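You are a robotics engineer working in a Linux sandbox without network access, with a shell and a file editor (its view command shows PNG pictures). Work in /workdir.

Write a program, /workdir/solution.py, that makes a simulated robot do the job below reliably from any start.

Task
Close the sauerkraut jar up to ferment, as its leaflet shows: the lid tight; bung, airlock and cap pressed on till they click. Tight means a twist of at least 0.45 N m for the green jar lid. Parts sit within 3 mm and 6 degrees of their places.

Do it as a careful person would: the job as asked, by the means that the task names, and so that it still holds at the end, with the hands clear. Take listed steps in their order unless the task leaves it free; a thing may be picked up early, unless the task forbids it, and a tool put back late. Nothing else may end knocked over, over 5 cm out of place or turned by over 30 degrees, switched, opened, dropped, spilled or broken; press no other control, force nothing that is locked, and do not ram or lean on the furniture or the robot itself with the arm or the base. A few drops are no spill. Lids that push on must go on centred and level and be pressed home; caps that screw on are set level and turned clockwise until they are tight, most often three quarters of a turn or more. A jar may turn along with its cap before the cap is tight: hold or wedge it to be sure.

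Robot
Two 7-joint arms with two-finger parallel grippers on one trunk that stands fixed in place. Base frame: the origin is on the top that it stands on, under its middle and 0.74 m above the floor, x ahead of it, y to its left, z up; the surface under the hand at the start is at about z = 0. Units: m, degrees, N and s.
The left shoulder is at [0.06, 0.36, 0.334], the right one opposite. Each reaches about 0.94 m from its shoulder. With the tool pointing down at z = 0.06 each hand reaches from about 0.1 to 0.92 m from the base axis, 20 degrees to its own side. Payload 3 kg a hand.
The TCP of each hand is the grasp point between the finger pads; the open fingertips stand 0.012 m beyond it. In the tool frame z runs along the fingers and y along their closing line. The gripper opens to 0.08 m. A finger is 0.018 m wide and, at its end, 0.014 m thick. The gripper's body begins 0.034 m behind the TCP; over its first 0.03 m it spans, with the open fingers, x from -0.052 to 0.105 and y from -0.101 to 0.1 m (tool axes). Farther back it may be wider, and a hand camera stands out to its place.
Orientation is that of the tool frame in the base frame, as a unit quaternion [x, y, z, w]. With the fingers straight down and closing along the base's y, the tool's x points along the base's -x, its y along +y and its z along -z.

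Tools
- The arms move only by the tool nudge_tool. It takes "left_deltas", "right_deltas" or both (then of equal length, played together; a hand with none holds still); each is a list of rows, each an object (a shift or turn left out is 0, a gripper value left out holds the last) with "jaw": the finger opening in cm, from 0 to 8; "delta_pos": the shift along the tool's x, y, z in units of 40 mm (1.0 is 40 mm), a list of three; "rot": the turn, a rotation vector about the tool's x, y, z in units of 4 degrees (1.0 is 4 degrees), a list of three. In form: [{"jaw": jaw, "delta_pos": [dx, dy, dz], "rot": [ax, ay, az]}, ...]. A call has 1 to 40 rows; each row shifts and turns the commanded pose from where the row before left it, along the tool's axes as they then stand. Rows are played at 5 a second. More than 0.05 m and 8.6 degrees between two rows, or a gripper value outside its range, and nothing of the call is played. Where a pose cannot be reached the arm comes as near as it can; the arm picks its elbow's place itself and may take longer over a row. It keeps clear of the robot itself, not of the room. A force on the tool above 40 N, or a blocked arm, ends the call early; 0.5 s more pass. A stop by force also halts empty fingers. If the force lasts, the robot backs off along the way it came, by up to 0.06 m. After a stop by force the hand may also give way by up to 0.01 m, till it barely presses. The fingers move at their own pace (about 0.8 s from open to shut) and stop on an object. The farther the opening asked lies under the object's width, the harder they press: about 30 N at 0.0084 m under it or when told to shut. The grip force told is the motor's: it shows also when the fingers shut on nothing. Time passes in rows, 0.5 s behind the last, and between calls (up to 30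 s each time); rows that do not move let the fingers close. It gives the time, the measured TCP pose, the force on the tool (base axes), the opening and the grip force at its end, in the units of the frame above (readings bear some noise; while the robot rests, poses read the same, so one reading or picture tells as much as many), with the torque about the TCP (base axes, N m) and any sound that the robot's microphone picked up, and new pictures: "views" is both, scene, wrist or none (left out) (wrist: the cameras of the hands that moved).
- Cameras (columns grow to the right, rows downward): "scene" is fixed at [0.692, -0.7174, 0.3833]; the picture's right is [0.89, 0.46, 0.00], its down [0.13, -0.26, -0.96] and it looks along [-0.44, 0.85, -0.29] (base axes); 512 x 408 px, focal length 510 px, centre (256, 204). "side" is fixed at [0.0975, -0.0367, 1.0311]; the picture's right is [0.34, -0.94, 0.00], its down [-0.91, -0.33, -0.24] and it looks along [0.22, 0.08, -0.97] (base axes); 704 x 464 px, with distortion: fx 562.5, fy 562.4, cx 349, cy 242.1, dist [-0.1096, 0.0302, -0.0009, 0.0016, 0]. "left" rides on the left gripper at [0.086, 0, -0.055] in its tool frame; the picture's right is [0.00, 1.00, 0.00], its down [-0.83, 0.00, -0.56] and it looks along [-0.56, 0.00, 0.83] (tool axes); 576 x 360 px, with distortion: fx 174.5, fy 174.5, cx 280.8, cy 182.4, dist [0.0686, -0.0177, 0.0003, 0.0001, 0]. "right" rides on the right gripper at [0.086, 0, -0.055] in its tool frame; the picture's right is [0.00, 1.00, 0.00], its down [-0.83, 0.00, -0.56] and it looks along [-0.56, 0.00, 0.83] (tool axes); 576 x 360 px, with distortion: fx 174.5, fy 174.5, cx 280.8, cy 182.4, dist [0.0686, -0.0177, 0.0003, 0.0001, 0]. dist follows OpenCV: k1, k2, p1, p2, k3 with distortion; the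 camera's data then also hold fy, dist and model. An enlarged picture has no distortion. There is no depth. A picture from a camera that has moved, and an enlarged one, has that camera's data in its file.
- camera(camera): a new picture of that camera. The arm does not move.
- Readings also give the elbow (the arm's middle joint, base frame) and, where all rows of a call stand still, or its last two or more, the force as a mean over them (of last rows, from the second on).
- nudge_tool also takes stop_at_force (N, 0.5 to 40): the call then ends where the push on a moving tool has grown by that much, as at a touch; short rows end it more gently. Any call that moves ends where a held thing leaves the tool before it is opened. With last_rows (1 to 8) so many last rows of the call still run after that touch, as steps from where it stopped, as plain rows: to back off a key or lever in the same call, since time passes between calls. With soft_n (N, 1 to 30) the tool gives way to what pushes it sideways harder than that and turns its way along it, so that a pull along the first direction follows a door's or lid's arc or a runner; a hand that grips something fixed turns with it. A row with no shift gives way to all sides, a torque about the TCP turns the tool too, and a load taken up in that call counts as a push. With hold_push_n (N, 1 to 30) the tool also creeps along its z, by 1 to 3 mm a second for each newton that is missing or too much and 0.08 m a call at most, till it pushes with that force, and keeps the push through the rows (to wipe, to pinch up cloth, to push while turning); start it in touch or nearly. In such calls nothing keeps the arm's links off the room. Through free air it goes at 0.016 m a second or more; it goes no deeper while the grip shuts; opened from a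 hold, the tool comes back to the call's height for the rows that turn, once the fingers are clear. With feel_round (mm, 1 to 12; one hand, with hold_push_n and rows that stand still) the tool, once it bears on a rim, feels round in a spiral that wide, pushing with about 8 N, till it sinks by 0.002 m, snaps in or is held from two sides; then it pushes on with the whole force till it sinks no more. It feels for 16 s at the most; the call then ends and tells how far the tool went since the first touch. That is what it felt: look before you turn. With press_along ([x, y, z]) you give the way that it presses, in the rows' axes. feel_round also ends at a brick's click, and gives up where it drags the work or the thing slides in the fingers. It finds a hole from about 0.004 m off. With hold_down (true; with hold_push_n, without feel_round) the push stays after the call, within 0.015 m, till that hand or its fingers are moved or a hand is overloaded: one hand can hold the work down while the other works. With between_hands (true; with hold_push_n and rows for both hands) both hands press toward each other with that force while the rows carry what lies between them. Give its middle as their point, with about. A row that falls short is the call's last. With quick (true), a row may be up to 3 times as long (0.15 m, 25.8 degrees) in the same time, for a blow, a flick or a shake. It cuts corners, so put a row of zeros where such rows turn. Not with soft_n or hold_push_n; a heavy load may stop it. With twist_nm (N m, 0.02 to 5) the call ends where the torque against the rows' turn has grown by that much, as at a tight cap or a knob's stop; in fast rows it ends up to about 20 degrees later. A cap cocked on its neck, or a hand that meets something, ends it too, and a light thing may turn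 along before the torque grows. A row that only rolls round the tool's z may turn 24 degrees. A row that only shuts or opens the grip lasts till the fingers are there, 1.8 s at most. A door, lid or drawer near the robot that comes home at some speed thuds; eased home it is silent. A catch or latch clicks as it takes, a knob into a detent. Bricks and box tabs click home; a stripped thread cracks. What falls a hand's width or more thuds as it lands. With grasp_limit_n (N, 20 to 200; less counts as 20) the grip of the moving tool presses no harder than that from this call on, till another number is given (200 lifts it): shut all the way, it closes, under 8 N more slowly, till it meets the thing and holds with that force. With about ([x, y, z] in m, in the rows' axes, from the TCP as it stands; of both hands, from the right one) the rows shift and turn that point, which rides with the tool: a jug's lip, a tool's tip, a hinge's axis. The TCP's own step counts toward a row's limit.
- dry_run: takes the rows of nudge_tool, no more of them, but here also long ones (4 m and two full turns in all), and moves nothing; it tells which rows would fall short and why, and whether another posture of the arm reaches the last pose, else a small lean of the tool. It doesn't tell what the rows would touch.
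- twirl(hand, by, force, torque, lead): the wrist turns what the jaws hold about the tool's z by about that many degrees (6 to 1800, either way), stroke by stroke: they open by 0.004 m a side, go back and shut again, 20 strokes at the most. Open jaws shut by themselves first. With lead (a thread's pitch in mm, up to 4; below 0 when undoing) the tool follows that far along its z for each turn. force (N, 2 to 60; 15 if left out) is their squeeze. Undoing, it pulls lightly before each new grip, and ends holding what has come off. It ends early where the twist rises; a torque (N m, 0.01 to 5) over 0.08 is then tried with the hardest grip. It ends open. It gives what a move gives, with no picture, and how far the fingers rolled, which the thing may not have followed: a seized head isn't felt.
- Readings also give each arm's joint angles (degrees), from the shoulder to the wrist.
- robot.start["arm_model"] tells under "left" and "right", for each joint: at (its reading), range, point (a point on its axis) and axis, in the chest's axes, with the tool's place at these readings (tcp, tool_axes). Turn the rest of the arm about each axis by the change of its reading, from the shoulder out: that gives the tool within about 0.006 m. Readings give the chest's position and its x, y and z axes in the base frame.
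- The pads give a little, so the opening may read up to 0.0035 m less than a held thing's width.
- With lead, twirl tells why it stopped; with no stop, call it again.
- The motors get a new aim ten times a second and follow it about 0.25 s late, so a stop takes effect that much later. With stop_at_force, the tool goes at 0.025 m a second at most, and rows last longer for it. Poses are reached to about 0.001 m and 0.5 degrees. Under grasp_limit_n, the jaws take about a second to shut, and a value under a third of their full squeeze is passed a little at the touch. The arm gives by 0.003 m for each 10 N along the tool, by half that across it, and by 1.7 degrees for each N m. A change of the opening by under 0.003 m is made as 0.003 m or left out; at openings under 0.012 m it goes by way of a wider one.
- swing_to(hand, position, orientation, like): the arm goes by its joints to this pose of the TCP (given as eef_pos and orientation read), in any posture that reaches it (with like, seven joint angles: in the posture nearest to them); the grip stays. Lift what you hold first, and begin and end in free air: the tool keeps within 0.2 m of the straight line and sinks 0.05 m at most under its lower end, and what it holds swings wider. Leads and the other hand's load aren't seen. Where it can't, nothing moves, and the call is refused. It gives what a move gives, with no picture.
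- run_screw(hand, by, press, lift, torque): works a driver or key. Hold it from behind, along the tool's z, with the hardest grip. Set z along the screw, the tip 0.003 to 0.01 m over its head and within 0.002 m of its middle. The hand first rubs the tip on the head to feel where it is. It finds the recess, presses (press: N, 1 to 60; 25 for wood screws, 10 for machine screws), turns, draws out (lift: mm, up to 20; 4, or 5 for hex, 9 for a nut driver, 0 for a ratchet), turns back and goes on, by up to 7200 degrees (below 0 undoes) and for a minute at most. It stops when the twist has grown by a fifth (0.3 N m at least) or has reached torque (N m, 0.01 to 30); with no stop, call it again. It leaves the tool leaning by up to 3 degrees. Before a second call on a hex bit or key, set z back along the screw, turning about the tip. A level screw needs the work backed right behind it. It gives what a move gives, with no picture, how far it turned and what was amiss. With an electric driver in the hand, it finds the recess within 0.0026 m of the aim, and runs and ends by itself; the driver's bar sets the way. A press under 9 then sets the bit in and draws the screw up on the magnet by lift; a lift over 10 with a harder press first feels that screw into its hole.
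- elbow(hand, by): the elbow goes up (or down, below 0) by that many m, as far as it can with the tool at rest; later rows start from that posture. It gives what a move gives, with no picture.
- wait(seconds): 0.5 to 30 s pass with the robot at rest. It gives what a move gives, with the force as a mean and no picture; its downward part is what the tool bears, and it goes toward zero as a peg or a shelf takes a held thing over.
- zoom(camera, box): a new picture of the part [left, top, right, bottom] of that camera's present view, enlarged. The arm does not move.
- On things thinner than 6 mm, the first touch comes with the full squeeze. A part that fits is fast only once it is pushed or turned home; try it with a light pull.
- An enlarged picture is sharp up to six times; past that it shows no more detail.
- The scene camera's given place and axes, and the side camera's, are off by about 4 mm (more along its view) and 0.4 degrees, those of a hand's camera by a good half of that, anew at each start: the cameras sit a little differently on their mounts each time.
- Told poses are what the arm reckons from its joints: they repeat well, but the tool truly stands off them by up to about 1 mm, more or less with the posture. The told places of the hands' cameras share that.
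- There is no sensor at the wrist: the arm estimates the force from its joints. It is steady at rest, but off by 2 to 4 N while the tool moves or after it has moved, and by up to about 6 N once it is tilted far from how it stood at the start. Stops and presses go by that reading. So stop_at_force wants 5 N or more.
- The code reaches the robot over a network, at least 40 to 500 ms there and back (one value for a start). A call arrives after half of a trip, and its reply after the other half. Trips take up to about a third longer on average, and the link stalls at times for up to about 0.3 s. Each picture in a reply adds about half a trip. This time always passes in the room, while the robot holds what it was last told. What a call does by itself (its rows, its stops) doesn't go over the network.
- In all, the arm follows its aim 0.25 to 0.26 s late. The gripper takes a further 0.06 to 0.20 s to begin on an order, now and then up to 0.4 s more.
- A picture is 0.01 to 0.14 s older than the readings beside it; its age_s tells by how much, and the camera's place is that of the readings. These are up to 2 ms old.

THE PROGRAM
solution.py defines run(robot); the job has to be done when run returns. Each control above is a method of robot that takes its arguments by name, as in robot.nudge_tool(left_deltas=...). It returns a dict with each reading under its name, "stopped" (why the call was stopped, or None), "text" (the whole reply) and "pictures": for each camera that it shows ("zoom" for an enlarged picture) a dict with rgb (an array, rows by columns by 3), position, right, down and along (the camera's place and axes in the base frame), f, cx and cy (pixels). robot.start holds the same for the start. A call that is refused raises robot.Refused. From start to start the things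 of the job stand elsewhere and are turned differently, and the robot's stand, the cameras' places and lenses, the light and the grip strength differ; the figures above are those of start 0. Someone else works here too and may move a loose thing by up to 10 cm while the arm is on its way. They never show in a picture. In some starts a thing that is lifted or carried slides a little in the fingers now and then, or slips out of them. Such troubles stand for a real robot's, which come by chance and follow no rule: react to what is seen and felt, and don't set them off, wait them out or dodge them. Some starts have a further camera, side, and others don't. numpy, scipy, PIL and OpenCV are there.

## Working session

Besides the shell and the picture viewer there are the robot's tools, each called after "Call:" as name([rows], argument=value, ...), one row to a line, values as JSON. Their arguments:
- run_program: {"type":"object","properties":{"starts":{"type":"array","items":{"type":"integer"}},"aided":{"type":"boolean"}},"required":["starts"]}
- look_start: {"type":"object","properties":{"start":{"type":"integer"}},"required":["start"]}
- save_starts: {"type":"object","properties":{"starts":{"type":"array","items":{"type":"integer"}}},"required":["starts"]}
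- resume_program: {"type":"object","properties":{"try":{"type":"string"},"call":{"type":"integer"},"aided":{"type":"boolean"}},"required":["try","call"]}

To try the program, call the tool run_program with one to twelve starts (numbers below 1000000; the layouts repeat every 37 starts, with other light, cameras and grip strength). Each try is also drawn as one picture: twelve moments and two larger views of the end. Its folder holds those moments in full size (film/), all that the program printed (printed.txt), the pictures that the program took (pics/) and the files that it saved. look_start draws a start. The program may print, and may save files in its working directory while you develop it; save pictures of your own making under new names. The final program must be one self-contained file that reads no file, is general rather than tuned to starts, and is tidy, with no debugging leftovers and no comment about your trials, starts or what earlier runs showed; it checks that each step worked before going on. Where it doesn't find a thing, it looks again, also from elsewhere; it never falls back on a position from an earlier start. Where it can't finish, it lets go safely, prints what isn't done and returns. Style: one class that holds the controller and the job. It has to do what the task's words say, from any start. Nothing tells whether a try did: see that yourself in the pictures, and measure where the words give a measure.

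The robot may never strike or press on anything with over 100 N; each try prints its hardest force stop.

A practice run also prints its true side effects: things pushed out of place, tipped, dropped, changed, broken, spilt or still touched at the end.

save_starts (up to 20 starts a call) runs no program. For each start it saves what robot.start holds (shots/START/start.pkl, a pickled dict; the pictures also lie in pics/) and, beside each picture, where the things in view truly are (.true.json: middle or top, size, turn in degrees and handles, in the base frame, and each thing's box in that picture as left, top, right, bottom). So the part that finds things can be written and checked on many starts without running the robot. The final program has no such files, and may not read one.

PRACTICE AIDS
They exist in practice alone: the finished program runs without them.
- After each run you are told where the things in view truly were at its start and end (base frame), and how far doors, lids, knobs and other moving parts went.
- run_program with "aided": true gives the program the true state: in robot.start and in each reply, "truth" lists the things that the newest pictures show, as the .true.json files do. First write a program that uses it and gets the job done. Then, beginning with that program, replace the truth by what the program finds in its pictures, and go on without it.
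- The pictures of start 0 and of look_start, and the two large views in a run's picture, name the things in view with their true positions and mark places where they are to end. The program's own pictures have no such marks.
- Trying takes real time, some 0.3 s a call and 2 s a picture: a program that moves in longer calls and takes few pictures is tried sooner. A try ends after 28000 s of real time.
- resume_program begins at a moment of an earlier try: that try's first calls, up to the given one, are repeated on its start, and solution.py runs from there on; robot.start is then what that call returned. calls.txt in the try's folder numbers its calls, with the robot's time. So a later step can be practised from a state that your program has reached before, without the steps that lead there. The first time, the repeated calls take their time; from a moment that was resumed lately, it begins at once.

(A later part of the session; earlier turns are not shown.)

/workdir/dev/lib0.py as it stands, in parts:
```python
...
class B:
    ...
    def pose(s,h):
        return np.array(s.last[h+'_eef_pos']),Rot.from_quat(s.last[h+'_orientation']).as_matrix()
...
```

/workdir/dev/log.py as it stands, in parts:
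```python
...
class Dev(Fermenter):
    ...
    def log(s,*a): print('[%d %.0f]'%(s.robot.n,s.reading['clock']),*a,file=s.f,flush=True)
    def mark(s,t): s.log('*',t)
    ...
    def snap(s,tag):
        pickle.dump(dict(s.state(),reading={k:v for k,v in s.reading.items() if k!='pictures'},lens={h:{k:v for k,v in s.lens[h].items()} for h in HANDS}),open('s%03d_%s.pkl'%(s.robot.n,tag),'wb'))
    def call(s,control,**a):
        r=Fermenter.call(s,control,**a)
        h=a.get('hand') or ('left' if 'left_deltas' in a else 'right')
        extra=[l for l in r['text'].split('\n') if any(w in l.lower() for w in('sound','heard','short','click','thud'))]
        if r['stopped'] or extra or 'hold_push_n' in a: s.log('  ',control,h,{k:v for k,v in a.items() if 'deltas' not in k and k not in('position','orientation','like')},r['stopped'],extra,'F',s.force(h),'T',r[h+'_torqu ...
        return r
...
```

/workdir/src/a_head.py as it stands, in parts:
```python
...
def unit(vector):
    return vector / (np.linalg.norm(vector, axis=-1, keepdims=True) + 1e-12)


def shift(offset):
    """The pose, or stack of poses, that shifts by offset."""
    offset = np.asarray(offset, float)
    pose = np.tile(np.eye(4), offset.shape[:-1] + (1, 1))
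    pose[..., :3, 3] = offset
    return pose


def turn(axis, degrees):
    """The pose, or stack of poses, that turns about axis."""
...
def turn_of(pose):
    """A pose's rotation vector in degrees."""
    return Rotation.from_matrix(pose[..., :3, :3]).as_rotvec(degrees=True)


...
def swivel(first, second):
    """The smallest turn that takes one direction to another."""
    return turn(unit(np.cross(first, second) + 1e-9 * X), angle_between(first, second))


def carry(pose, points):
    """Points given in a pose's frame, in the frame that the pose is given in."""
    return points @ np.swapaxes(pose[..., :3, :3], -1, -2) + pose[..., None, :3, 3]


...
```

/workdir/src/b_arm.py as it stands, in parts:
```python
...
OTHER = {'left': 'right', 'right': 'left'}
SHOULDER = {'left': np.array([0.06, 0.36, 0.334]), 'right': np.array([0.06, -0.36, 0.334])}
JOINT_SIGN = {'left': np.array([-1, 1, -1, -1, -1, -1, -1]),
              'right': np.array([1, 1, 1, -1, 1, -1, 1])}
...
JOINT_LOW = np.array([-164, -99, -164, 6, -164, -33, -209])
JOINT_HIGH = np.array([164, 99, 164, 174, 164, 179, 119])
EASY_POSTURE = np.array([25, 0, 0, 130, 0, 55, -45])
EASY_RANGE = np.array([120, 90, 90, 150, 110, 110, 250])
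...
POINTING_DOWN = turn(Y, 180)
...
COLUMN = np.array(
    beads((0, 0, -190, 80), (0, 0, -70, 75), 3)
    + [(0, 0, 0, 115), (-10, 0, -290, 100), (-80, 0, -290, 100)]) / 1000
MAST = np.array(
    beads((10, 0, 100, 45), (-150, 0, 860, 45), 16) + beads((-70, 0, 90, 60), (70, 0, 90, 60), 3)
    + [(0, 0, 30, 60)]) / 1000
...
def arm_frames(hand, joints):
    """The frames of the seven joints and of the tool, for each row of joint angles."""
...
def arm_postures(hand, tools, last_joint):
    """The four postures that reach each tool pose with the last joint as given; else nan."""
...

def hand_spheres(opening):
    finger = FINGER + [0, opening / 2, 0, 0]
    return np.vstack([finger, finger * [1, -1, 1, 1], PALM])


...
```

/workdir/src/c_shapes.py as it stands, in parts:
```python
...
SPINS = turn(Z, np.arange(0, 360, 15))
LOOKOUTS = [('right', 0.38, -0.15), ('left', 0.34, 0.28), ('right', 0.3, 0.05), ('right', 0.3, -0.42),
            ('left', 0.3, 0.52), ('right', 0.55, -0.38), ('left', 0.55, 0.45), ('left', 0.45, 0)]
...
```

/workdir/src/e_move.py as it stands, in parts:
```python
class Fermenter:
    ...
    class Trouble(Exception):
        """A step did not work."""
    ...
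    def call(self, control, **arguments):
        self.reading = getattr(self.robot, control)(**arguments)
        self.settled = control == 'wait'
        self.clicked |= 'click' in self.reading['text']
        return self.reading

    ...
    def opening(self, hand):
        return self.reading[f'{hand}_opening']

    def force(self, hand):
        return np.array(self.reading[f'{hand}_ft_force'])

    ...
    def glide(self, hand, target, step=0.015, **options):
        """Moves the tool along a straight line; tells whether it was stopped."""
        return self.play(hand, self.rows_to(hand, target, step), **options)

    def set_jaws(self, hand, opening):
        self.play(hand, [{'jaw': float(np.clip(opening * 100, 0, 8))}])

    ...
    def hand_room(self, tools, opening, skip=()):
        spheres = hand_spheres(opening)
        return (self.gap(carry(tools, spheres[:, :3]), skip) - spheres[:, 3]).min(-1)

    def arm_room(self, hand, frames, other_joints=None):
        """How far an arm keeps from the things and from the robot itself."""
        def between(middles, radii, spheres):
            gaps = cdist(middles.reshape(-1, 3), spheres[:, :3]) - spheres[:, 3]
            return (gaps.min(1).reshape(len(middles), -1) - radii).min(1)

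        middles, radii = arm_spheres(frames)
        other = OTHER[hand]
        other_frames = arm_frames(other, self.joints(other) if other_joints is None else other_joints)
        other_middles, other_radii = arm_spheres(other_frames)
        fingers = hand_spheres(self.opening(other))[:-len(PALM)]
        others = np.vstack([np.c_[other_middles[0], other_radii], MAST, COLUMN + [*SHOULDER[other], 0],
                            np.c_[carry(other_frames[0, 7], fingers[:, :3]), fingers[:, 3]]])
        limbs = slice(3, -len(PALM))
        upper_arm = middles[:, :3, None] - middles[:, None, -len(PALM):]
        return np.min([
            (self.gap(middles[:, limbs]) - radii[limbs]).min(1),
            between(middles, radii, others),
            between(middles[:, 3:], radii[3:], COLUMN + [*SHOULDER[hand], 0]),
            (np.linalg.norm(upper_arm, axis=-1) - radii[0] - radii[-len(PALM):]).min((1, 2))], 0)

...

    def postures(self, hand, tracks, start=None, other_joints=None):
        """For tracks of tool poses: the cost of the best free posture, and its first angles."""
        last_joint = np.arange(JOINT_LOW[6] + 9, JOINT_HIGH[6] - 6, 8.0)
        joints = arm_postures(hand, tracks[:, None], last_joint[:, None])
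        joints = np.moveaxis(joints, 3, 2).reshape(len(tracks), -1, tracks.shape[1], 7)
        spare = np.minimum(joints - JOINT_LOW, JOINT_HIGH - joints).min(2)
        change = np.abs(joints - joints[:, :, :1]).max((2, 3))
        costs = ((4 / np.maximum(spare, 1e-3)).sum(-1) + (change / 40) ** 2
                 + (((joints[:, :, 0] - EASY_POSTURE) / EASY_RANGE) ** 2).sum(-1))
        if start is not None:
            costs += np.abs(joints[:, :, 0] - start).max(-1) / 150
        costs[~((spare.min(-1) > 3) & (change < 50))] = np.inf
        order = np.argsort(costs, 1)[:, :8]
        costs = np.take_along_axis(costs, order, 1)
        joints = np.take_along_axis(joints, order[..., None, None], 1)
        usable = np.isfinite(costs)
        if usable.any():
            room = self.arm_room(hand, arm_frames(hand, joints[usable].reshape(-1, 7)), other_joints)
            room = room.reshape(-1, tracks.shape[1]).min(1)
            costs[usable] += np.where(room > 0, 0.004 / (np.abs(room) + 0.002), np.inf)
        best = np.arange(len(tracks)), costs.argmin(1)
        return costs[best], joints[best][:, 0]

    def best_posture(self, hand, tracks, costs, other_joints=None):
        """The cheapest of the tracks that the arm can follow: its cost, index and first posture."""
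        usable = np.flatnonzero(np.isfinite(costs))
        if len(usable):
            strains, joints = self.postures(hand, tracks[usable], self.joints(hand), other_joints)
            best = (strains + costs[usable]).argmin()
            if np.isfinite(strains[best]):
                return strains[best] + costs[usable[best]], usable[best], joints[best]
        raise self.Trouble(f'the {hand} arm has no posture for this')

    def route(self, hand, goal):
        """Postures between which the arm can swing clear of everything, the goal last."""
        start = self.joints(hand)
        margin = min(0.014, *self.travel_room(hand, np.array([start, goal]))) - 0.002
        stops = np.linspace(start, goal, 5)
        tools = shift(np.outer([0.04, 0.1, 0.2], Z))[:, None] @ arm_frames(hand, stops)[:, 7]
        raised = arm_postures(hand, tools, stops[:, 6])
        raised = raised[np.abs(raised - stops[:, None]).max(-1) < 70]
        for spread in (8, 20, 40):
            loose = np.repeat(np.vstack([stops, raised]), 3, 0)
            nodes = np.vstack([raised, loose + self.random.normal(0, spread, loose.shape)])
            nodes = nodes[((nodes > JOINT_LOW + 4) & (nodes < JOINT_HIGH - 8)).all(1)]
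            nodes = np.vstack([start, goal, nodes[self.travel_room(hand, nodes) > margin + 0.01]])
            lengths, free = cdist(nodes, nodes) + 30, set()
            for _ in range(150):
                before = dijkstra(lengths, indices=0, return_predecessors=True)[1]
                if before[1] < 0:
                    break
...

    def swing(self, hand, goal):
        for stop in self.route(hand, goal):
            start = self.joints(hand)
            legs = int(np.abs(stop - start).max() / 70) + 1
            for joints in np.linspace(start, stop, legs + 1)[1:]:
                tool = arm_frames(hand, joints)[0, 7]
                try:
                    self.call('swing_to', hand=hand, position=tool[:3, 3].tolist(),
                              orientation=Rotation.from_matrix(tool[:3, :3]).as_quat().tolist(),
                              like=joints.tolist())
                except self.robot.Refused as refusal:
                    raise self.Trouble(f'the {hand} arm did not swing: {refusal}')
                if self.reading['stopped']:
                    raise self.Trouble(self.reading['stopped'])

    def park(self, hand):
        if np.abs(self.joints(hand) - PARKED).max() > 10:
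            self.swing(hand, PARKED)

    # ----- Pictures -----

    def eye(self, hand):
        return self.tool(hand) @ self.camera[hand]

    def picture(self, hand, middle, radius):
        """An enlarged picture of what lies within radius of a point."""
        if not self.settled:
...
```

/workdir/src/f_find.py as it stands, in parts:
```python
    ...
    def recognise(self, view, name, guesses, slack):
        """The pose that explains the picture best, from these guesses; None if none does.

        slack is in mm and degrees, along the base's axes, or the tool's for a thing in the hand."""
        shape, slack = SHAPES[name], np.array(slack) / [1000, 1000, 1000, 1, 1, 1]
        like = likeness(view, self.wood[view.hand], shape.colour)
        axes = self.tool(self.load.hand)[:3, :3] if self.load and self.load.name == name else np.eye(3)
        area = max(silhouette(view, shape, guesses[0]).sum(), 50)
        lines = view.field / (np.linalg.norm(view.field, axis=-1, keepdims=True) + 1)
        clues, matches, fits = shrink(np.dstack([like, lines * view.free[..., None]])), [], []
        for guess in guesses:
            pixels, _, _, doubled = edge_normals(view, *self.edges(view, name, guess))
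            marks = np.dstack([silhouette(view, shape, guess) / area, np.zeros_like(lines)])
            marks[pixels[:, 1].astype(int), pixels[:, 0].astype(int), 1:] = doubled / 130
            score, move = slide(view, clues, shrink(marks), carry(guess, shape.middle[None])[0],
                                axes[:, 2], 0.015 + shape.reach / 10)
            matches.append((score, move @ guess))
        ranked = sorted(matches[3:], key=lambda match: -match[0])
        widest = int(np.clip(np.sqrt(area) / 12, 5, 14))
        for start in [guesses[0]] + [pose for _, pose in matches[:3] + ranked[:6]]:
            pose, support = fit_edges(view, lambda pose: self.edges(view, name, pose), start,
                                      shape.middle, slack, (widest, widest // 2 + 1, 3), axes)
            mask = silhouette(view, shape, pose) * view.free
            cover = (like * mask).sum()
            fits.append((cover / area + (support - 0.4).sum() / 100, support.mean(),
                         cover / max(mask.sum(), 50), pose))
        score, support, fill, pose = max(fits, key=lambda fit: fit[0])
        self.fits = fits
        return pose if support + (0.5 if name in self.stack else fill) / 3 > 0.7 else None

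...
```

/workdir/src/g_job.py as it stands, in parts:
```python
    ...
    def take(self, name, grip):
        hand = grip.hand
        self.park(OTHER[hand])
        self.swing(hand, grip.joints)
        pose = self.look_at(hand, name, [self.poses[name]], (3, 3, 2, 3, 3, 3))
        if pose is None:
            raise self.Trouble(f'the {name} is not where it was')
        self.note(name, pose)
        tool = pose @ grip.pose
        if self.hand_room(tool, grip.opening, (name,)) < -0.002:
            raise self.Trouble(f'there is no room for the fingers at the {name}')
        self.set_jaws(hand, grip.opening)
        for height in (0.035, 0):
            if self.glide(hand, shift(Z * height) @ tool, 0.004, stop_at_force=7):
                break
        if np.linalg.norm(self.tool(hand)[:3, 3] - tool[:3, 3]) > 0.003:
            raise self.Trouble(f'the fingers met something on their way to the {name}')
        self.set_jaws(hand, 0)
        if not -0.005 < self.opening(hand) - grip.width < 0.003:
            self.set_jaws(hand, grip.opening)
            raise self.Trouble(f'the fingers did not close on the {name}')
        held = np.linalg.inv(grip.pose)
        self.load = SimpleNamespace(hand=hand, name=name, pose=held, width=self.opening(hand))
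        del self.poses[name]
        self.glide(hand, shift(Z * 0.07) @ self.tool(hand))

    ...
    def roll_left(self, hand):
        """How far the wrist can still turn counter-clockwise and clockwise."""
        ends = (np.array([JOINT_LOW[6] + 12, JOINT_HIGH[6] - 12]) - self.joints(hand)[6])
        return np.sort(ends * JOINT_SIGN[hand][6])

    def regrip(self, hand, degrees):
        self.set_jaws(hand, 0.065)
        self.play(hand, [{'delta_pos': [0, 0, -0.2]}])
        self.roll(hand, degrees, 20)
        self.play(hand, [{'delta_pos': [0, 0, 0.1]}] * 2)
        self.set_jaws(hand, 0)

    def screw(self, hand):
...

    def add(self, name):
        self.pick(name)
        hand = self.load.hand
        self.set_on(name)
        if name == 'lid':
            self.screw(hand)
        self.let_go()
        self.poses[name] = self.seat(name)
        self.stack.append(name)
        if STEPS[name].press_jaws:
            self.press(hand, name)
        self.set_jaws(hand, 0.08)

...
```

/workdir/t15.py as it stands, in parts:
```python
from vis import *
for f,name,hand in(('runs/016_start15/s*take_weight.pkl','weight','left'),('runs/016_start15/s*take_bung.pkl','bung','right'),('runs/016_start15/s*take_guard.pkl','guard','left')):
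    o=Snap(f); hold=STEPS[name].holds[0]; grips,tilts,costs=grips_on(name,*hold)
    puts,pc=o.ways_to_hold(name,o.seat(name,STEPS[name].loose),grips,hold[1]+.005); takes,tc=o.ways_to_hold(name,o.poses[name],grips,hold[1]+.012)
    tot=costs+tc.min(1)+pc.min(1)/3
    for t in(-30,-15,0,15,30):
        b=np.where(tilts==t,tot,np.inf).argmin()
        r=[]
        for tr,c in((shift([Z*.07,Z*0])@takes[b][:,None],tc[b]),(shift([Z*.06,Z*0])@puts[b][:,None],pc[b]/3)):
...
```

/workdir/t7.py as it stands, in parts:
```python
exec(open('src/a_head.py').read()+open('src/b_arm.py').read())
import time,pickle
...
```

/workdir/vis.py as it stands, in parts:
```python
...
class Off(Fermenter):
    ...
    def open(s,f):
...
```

```bash
cd /workdir; python - <<'E'
s=open('src/b_arm.py').read()
s=s.replace('''def hand_spheres(opening):''','''def follow(hand, joints, tools):
    """The postures that reach the tool poses from these with the least motion, and the misses."""
    for _ in range(5):
        frames = arm_frames(hand, joints)
        axes = frames[:, :7, :3, 2] * JOINT_SIGN[hand][:, None]
        effects = np.dstack([np.cross(axes, frames[:, 7:, :3, 3] - frames[:, :7, :3, 3]), axes / 5])
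        miss = np.c_[tools[:, :3, 3] - frames[:, 7, :3, 3],
                     np.radians(turn_of(tools @ np.linalg.inv(frames[:, 7]))) / 5]
        gram = np.swapaxes(effects, 1, 2) @ effects + 1e-4 * np.eye(6)
        joints = joints + np.degrees(effects @ np.linalg.solve(gram, miss[..., None]))[..., 0]
    return joints, np.linalg.norm(miss, axis=1)


def strain(joints):
    """What speaks against a posture: joints near their ends, or far from their easy angles."""
    spare = np.minimum(joints - JOINT_LOW, JOINT_HIGH - joints)
    costs = (4 / np.maximum(spare, 1) + ((joints - EASY_POSTURE) / EASY_RANGE) ** 2).sum(-1)
    return np.where(spare.min(-1) > 3, costs, np.inf)


def hand_spheres(opening):''')
open('src/b_arm.py','w').write(s)
s=open('src/e_move.py').read()
i=s.index("    def postures(self"); j=s.index("    def route(")
s=s[:i]+'''    def best_posture(self, hand, tracks, costs, other_joints=None):
        """The cheapest of the tracks of tool poses that the arm can follow, clear of everything.

        Gives its cost, its index and the posture at its first pose."""
        index = np.flatnonzero(np.isfinite(costs))
        last_joint = np.arange(JOINT_LOW[6] + 9, JOINT_HIGH[6] - 6, 6.0)
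        first = arm_postures(hand, tracks[index, :1], last_joint).reshape(-1, 7)
        index = np.repeat(index, 4 * len(last_joint))
        costs = costs[index] + np.nan_to_num(np.abs(first - self.joints(hand)).max(1)) / 150
        ranks = costs + strain(first)
        order = np.argsort(ranks)[:np.isfinite(ranks).sum()]
        for begin in range(0, min(len(order), 1500), 150):
            tried = order[begin:begin + 150]
            joints, worst = first[tried], 0
            for tools in np.swapaxes(tracks[index[tried]], 0, 1):
                joints, miss = follow(hand, joints, tools)
                room = self.arm_room(hand, arm_frames(hand, joints), other_joints)
                here = (strain(joints) + (np.abs(joints - first[tried]).max(1) / 60) ** 2
                        + 0.008 / (np.abs(room) + 0.004))
                worst = np.maximum(worst, np.where((room > 0) & (miss < 0.001), here, np.inf))
            totals = costs[tried] + worst
            if np.isfinite(totals).any():
                best = tried[totals.argmin()]
                return totals.min(), index[best], first[best]
        raise self.Trouble(f'the {hand} arm has no posture for this')

'''+s[j:]
s=s.replace('''        others = np.vstack([np.c_[other_middles[0], other_radii], MAST, COLUMN + [*SHOULDER[other], 0],
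                            np.c_[carry(other_frames[0, 7], fingers[:, :3]), fingers[:, 3]]])''','''        others = np.vstack([MAST, COLUMN + [*SHOULDER[other], 0]]
                           + [np.c_[points, other_radii] for points in other_middles]
                           + [np.c_[carry(tool, fingers[:, :3]), fingers[:, 3]]
                              for tool in other_frames[:, 7]])''')
i=s.index("    def swing(self"); j=s.index("    def park(")
s=s[:i]+'''    def swing(self, hand, goal):
        """Goes to a posture by the joints, in shorter legs where a long one is refused."""
        stops, stride = list(self.route(hand, goal)), 70
        for _ in range(60):
            way = stops[0] - self.joints(hand)
            legs = int(np.abs(way).max() / stride) + 1
            joints = self.joints(hand) + way / legs
            tool = arm_frames(hand, joints)[0, 7]
            try:
                self.call('swing_to', hand=hand, position=tool[:3, 3].tolist(),
                          orientation=Rotation.from_matrix(tool[:3, :3]).as_quat().tolist(),
                          like=joints.tolist())
            except self.robot.Refused:
                self.mark('refused %s -> %s' % (self.joints(hand), joints))
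                stride = np.abs(way / legs).max() / 2.2
                if stride < 4:
                    break
                continue
            if self.reading['stopped']:
                raise self.Trouble(self.reading['stopped'])
            stops = stops[legs == 1:]
            if not stops:
                return
        raise self.Trouble(f'the {hand} arm does not swing there')

'''+s[j:]
open('src/e_move.py','w').write(s)
s=open('src/f_find.py').read()
s=s.replace("return pose if support + (0.5 if name in self.stack else fill) / 3 > 0.7 else None","shaded = name in self.stack or self.load and self.load.name == name\n        return pose if support + (0.6 if shaded else fill) / 5 > 0.72 else None")
open('src/f_find.py','w').write(s)
s=open('src/c_shapes.py').read()
s=s.replace("LOOKOUTS = [",'''WEDGES = np.array([shift([0.05, 0, height]) @ POINTING_DOWN @ turn(Y, lean) @ turn(Z, roll)
                   for height in (0.045, 0.06, 0.075) for lean in (45, 55, 65) for roll in (0, 180)])
LOOKOUTS = [''')
open('src/c_shapes.py','w').write(s)
s=open('src/g_job.py').read()
s=s.replace('''    def add(self, name):''','''    def plan_wedge(self, hand):
        """Where the other hand's open fingers can brace the jar while this one turns the lid.

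        Gives the wrist's roll to the stroke's start, the bracing pose and the posture before it."""
        other, choices = OTHER[hand], []
        back, ahead = self.roll_left(hand)
        for roll in np.arange(back, ahead - STROKE, 12):
            toward = (self.tool(hand) @ turn(Z, roll + STROKE / 2))[:3, 0] * [1, 1, 0]
            tools = shift(self.poses['jar'][:3, 3]) @ swivel(-X, toward) @ WEDGES
            room = self.hand_room(tools, 0.08, self.stack)
            rolls = (roll + np.linspace(0, STROKE, 3)) * JOINT_SIGN[hand][6]
            try:
                cost, index, joints = self.best_posture(
                    other, shift([toward * -0.03, 0 * X]) @ tools[:, None],
                    np.where(room > 0.003, 0.004 / np.abs(room), np.inf),
                    self.joints(hand) + np.outer(rolls, np.eye(7)[6]))
            except self.Trouble:
                continue
            choices.append((cost, roll, tools[index], joints))
        if not choices:
            raise self.Trouble('the jar cannot be braced')
        return min(choices, key=lambda choice: choice[0])[1:]

    def tighten(self, hand):
        other = OTHER[hand]
        roll, brace, joints = self.plan_wedge(hand)
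        self.mark('wedge %s %s %s %s' % (roll, brace[:3, 3] * 1000, brace[:3, :3].ravel(), joints))
        toward = unit(brace[:3, 2] * [1, 1, 0])
        self.regrip(hand, roll)
        self.swing(other, joints)
        for _ in range(10):
            self.glide(other, shift(toward * 0.01) @ brace, 0.0015, stop_at_force=6)
            self.glide(other, shift(toward * 0.005) @ self.tool(other), 0.002)
            self.mark('brace %s %s' % (self.force(other), self.force(hand)))
            stopped, went = self.roll(hand, STROKE, 1.5, hold_push_n=8, twist_nm=0.8)
            self.mark('tighten %d %s %s %s' % (went, self.reading[hand + '_torque'], self.reading[other + '_torque'], self.force(other)))
            self.glide(other, shift(toward * -0.012) @ brace, 0.004)
            if stopped:
                break
            self.regrip(hand, -went)
        self.glide(other, shift(toward * -0.03) @ brace)
        self.park(other)

    def add(self, name):''').replace("            self.screw(hand)\n","            self.screw(hand)\n            self.tighten(hand)\n")
s=s.replace('''            self.set_jaws(hand, grip.opening)
            raise''','''            self.mark('closed at %s' % self.opening(hand))
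            self.set_jaws(hand, grip.opening)
            raise''')
open('src/g_job.py','w').write(s)
s=open('src/c_shapes.py').read()
s=s.replace("WEDGES = np","STROKE = 50\nWEDGES = np")
open('src/c_shapes.py','w').write(s)
E
cat > mkres.py <<'E'
# mkres.py SNAPGLOB 'body of MAIN' : builds a resume program
import sys,glob,pickle,base64,zlib,os,numpy as np
f=glob.glob(sys.argv[1])[0]; d=pickle.load(open(f,'rb')); d.pop('reading')
for h in d['lens']: d['lens'][h]['rgb']=np.zeros_like(d['lens'][h]['rgb'])
n=int(os.path.basename(f)[1:4])
open('dev/_res.py','w').write('''import base64,zlib
def run(robot):
    robot.start.setdefault('pictures',{})
    s=Dev(robot); s.__dict__.update(pickle.loads(zlib.decompress(base64.b64decode(%r)))); s.robot.n=%d; s.settled=False
    try: MAIN(s)
    except Exception as e:
        s.log(traceback.format_exc()); s.snap('fail'); print('FAILED',repr(e))
def MAIN(s):
'''%(base64.b64encode(zlib.compress(pickle.dumps(d))),n)+''.join('    '+l+'\n' for l in sys.argv[2].split('\n')))
os.system('./mk.sh dev/log.py dev/_res.py'); print('resume',f.split('/')[1],n)
E
sed -i "s/r\['stopped'\],extra,/(r['stopped'] or '')[:70],extra,/" dev/log.py
python t15.py | grep ' 0 \['; python mkres.py 'runs/016_start15/s*add_lid.pkl' "for n in list(STEPS)[3:]: s.add(n)"
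```

```text
weight 0 [ 0.    0.   24.04] 0.49 0.14 0.32 2.59 [  10.   -8.   34.  171.   17.   17. -104.] room 0.037 2.63 [-41.  13.  89. 146. -23.  36. -56.] room 0.143
bung 0 [ 0.  0. 26.] 0.87 0.12 0.67 1.35 [ 25.  -2.   3. 164.   2.  18. -38.] room 0.083 0.92 [ 25.  -3.  27. 141.   2.  42. -32.] room 0.145
guard 0 [ 0.    0.   26.93] 0.46 0.12 0.15 6.12 [-58.  15.  95. 163. 138. -23. -74.] room 0.034 2.55 [-41.  11.  89. 146. -20.  35. -68.] room 0.142
resume 016_start15 112
```

Call:
resume_program(try="016_start15", call=112, aided=true)

```text
start 15: the program ran to its end; ended at 564 s after 154 calls; force stops 0; side effects: none; picture: runs/017_start15/film.png
truly, at the start (base frame, m): sauerkraut jar middle [0.347, 0.014, 0.059], turned 92.0 degrees; cabbage guard middle [0.255, 0.278, 0.027], turned 151.0 degrees; stoneware weight middle [0.305, 0.163, 0.024], turned -90.0 degrees; jar seal middle [0.46, 0.302, 0.015], turned 85.0 degrees; airlock bell middle [0.306, -0.098, 0.018], turned -109.0 degrees; green jar lid middle [0.43, 0.165, 0.028], turned -90.0 degrees; rubber bung middle [0.375, -0.195, 0.022], turned 24.0 degrees; airlock body middle [0.427, -0.078, 0.018], turned -151.0 degrees; airlock cap middle [0.291, -0.218, 0.016], turned -12.0 degrees; fermenting jar leaflet middle [0.625, 0.052, 0.133], turned -90.0 degrees; airlock board middle [0.363, -0.213, 0.017], turned -77.0 degrees; jar parts board middle [0.37, 0.225, 0.005], turned -90.0 degrees
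truly, at the end (base frame, m): sauerkraut jar middle [0.348, 0.017, 0.059], turned -16.0 degrees; cabbage guard middle [0.347, 0.022, 0.097], turned 14.0 degrees; stoneware weight middle [0.348, 0.022, 0.098], turned -177.0 degrees; jar seal middle [0.347, 0.017, 0.117], turned -85.0 degrees; airlock bell middle [0.306, -0.098, 0.018], turned -109.0 degrees; green jar lid middle [0.348, 0.017, 0.123], turned -35.0 degrees; rubber bung middle [0.375, -0.196, 0.022], turned 12.0 degrees; airlock body middle [0.427, -0.078, 0.018], turned -151.0 degrees; airlock cap middle [0.291, -0.218, 0.016], turned -12.0 degrees; airlock board middle [0.363, -0.213, 0.017], turned -77.0 degrees; fermenting jar leaflet middle [0.625, 0.052, 0.133], turned -90.0 degrees; jar parts board middle [0.37, 0.225, 0.005], turned -90.0 degrees
FAILED Trouble('the fingers did not close on the bung')
```

```bash
cd /workdir; ls; ls src dev; wc -l src/*; grep -v search runs/017_start15/log.txt | cut -c1-220 | tail -80
```

```text
ba.pkl
ba.py
dev
fake.py
m.png
m2.png
mk.sh
mkres.py
mont.py
ov.py
pics
pl.sh
rec.py
runs
shots
show.py
solution.py
src
start0
t1.py
t10.py
t11.py
t12.py
t13.py
t14.py
t15.py
t16.py
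t2.py
t3.py
t4.py
t5.py
t6.py
t7.py
t8.py
t9.py
vis.py
dev:
_res.py
collect.py
e1.py
e2.py
e3.py
e4.py
e5.py
e6.py
e7.py
e8.py
kin0.py
lib0.py
log.py

src:
a_head.py
b_arm.py
c_shapes.py
d_see.py
e_move.py
f_find.py
g_job.py
   73 src/a_head.py
  119 src/b_arm.py
  135 src/c_shapes.py
  171 src/d_see.py
  234 src/e_move.py
  214 src/f_find.py
  259 src/g_job.py
 1205 total
[128 210] v3 check_host jar OK sc -0.25 sup 0.84 fill -0.82 at [348.   12.7  59.2] tilt 0.1 err [ 1.  -1.3  0.2] 0 0.1s
[131 218]    nudge_tool left {'stop_at_force': 6} stopped in row 11 (left hand): the force on the tool changed by as muc [] F [0.3 0.3 0.4] T [0.08, 0.23, 0.14] at [347.1  13.4 146.9]
[131 218] * set on 7.2
[132 224]    nudge_tool left {'hold_push_n': 14, 'twist_nm': 0.3}  [] F [-3.3  4.4 12.5] T [0.26, -0.03, 0.03] at [347.2  13.7 144.7]
[132 224] * screw 157 5.0
[138 240]    nudge_tool left {'hold_push_n': 14, 'twist_nm': 0.3}  [] F [-3.   6.8 13.1] T [0.21, 0.01, 0.0] at [348.2  14.3 142.3]
[138 240] * screw 327 2.6
[144 254]    nudge_tool left {'hold_push_n': 14, 'twist_nm': 0.3}  [] F [ 0.8  6.1 11.9] T [0.26, 0.15, 0.07] at [348.5  13.7 140. ]
[144 254] * screw 496 0.3
[150 266]    nudge_tool left {'hold_push_n': 14, 'twist_nm': 0.3} stopped in row 10 (left hand): the torque grew by the amount asked; th [] F [0.7 2.5 1.5] T [0.5, 0.38, 0.03] at [348.5  12.9 139.3]
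[150 266] * screw 544 -0.4
[150 266] * wedge -118.4 [391.1 -12.7  75.2] [ 0.6 -0.5 -0.6 -0.4 -0.9  0.4 -0.7 -0.  -0.7] [ -17.9   42.1   48.8  124.8    9.7   50.5 -128. ]
[158 284]    nudge_tool right {'stop_at_force': 6} stopped in row 23 (right hand): the force on the tool changed by as mu [] F [ 2.6 -0.6  0.3] T [0.15, 0.05, -0.15] at [391.7 -13.1  75.1]
[159 286] * brace [ 8.3 -4.3  0.2] [-1.8  1.5  0.7]
[160 299]    nudge_tool left {'hold_push_n': 8, 'twist_nm': 0.8}  [] F [-5.1  4.1  7.2] T [0.08, 0.25, 0.26] at [347.8  13.4 139.4]
[160 299] * tighten 49 [0.08, 0.25, 0.26] [0.12, -0.03, -0.45] [ 9.1 -2.3 -0.2]
[167 311]    nudge_tool right {'stop_at_force': 6} stopped in row 9 (right hand): the force on the tool changed by as muc [] F [ 1.3 -1.7 -1. ] T [0.21, 0.12, -0.14] at [391.7 -12.2  75.1]
[168 312] * brace [ 9.8 -5.1  0.6] [-2.1  1.8 -0.4]
[169 324]    nudge_tool left {'hold_push_n': 8, 'twist_nm': 0.8}  [] F [-3.9  4.2  8.7] T [-0.18, 0.1, 0.31] at [348.   13.3 139.2]
[169 324] * tighten 49 [-0.18, 0.1, 0.31] [0.12, 0.11, -0.38] [ 8.9 -3.   0.2]
[176 335]    nudge_tool right {'stop_at_force': 6} stopped in row 9 (right hand): the force on the tool changed by as muc [] F [ 3.2  0.2 -1.6] T [0.23, 0.25, -0.28] at [391.8 -12.7  75.3]
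[177 336] * brace [ 9.  -4.1 -1.1] [-2.7  1.1  0.9]
[178 349]    nudge_tool left {'hold_push_n': 8, 'twist_nm': 0.8}  [] F [-4.1  4.4  7.7] T [0.11, 0.05, 0.5] at [348.   13.2 139.4]
[178 349] * tighten 49 [0.11, 0.05, 0.5] [0.16, 0.17, -0.5] [ 8.1 -1.5 -1.8]
[185 361]    nudge_tool right {'stop_at_force': 6} stopped in row 9 (right hand): the force on the tool changed by as muc [] F [ 1.6 -1.4 -1.4] T [0.26, 0.13, -0.04] at [390.6 -11.9  75.1]
[186 362] * brace [ 9.  -5.9 -1.3] [-2.   2.2 -0.4]
[187 374]    nudge_tool left {'hold_push_n': 8, 'twist_nm': 0.8}  [] F [-6.4  4.1  8.2] T [-0.07, 0.01, 0.41] at [348.1  13.1 139.3]
[187 374] * tighten 49 [-0.07, 0.01, 0.41] [0.12, -0.03, -0.31] [ 8.5 -1.8  0.9]
[194 386]    nudge_tool right {'stop_at_force': 6} stopped in row 9 (right hand): the force on the tool changed by as muc [] F [ 2.4 -2.2 -1. ] T [0.32, 0.07, -0.07] at [390.  -11.9  75.8]
[195 387] * brace [ 9.8 -5.5 -2.8] [-1.3  1.6  0.1]
[196 399]    nudge_tool left {'hold_push_n': 8, 'twist_nm': 0.8}  [] F [-6.8  2.9  7. ] T [-0.1, -0.07, 0.32] at [348.1  13.3 139.3]
[196 399] * tighten 49 [-0.1, -0.07, 0.32] [0.05, 0.07, -0.4] [ 9.5 -1.2 -0.2]
[203 410]    nudge_tool right {'stop_at_force': 6} stopped in row 9 (right hand): the force on the tool changed by as muc [] F [ 2.2 -1.2  0. ] T [0.22, -0.01, -0.25] at [389.9 -11.6  74.7]
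[204 411] * brace [ 8.3 -3.2 -1.6] [-1.6  1.4 -0.1]
[205 421]    nudge_tool left {'hold_push_n': 8, 'twist_nm': 0.8}  [] F [-6.6  4.9 10. ] T [-0.01, 0.03, 0.46] at [348.7  14.2 139.2]
[205 421] * tighten 48 [-0.01, 0.03, 0.46] [0.14, 0.15, -0.4] [11.7 -2.5  0.3]
[212 432]    nudge_tool right {'stop_at_force': 6} stopped in row 9 (right hand): the force on the tool changed by as muc [] F [ 4.4 -0.3 -0.6] T [0.29, 0.13, -0.19] at [390.2 -12.2  75.1]
[213 434] * brace [ 8.  -2.9 -0.9] [-2.3  0.8  1.1]
[214 446]    nudge_tool left {'hold_push_n': 8, 'twist_nm': 0.8}  [] F [-8.1  6.4  8.1] T [0.29, -0.41, 0.53] at [349.7  14.3 139.4]
[214 446] * tighten 48 [0.29, -0.41, 0.53] [0.06, 0.29, -0.46] [14.3 -1.9 -1.6]
[221 457]    nudge_tool right {'stop_at_force': 6} stopped in row 7 (right hand): the force on the tool changed by as muc [] F [ 2.3 -1.4  0.7] T [0.15, 0.1, -0.15] at [391.2 -13.   74.6]
[222 458] * brace [ 7.7 -0.8 -1.8] [-1.8 -0.3 -0.9]
[223 471]    nudge_tool left {'hold_push_n': 8, 'twist_nm': 0.8}  [] F [-8.9  5.9  8.4] T [-0.48, 0.41, 0.15] at [350.6  14.7 139.3]
[223 471] * tighten 49 [-0.48, 0.41, 0.15] [0.04, 0.15, -0.58] [13. -1.  0.]
[230 482]    nudge_tool right {'stop_at_force': 6} stopped in row 7 (right hand): the force on the tool changed by as muc [] F [ 3.2 -0.3 -0.5] T [0.26, 0.06, -0.26] at [391.8 -13.5  75.5]
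[231 483] * brace [ 8.6 -3.   0.3] [-2.3  1.8  0. ]
[232 495]    nudge_tool left {'hold_push_n': 8, 'twist_nm': 0.8}  [] F [-8.8  4.4 10.1] T [-0.01, 0.05, 0.48] at [350.5  15.  139.4]
[232 495] * tighten 49 [-0.01, 0.05, 0.48] [0.2, -0.02, -0.61] [10.7 -2.   1.5]
[239 506]    nudge_tool right {'stop_at_force': 6} stopped in row 7 (right hand): the force on the tool changed by as muc [] F [ 3.2  0.8 -0.7] T [0.17, 0.06, -0.09] at [392.4 -14.7  74.8]
[240 507] * brace [ 8.2 -1.6 -0.3] [-3.2  1.7  0.9]
[241 520]    nudge_tool left {'hold_push_n': 8, 'twist_nm': 0.8}  [] F [-8.8  5.7  8.4] T [-0.05, -0.1, 0.4] at [351.8  15.5 139.3]
[241 520] * tighten 49 [-0.05, -0.1, 0.4] [0.16, -0.02, -0.57] [13.2 -3.   0.6]
[253 539] === add bung
[258 548] v4 inspect bung OK sc 1.67 sup 0.88 fill 0.66 at [ 374.9 -194.8   22.6] tilt 0.2 err [-0.1  0.2  0.6] 0 0.9s
[258 548] take bung right tcp [-0. -0. 26.] tilt 0 open 0.0378 [  8.   -2.3  20.4 164.2   3.3  17.8  -8. ]
[261 555] v5 take bung OK sc 1.71 sup 0.89 fill 0.71 at [ 374.5 -195.2   22.3] tilt 0.3 err [-0.5 -0.2  0.3] 0 0.1s
[265 563] * closed at 0.015
[266 564] Traceback (most recent call last):
  File "solution.py", line 1266, in run
    try: MAIN(s)
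         ~~~~^^^
  File "solution.py", line 1270, in MAIN
    for n in list(STEPS)[3:]: s.add(n)
                              ~~~~~^^^
  File "solution.py", line 1255, in add
    s.snap('add_'+name); s.log('=== add',name); Fermenter.add(s,name)
                                                ~~~~~~~~~~~~~^^^^^^^^
  File "solution.py", line 1185, in add
    self.pick(name)
    ~~~~~~~~~^^^^^^
  File "solution.py", line 1034, in pick
    return self.take(name, grip)
           ~~~~~~~~~^^^^^^^^^^^^
  File "solution.py", line 1250, in take
    Fermenter.take(s,name,grip); s.log('held',s.opening(grip.hand),s.reading[grip.hand+'_grip_force'])
    ~~~~~~~~~~~~~~^^^^^^^^^^^^^
  File "solution.py", line 1022, in take
    raise self.Trouble(f'the fingers did not close on the {name}')
<run_path>.Fermenter.Trouble: the fingers did not close on the bung
```

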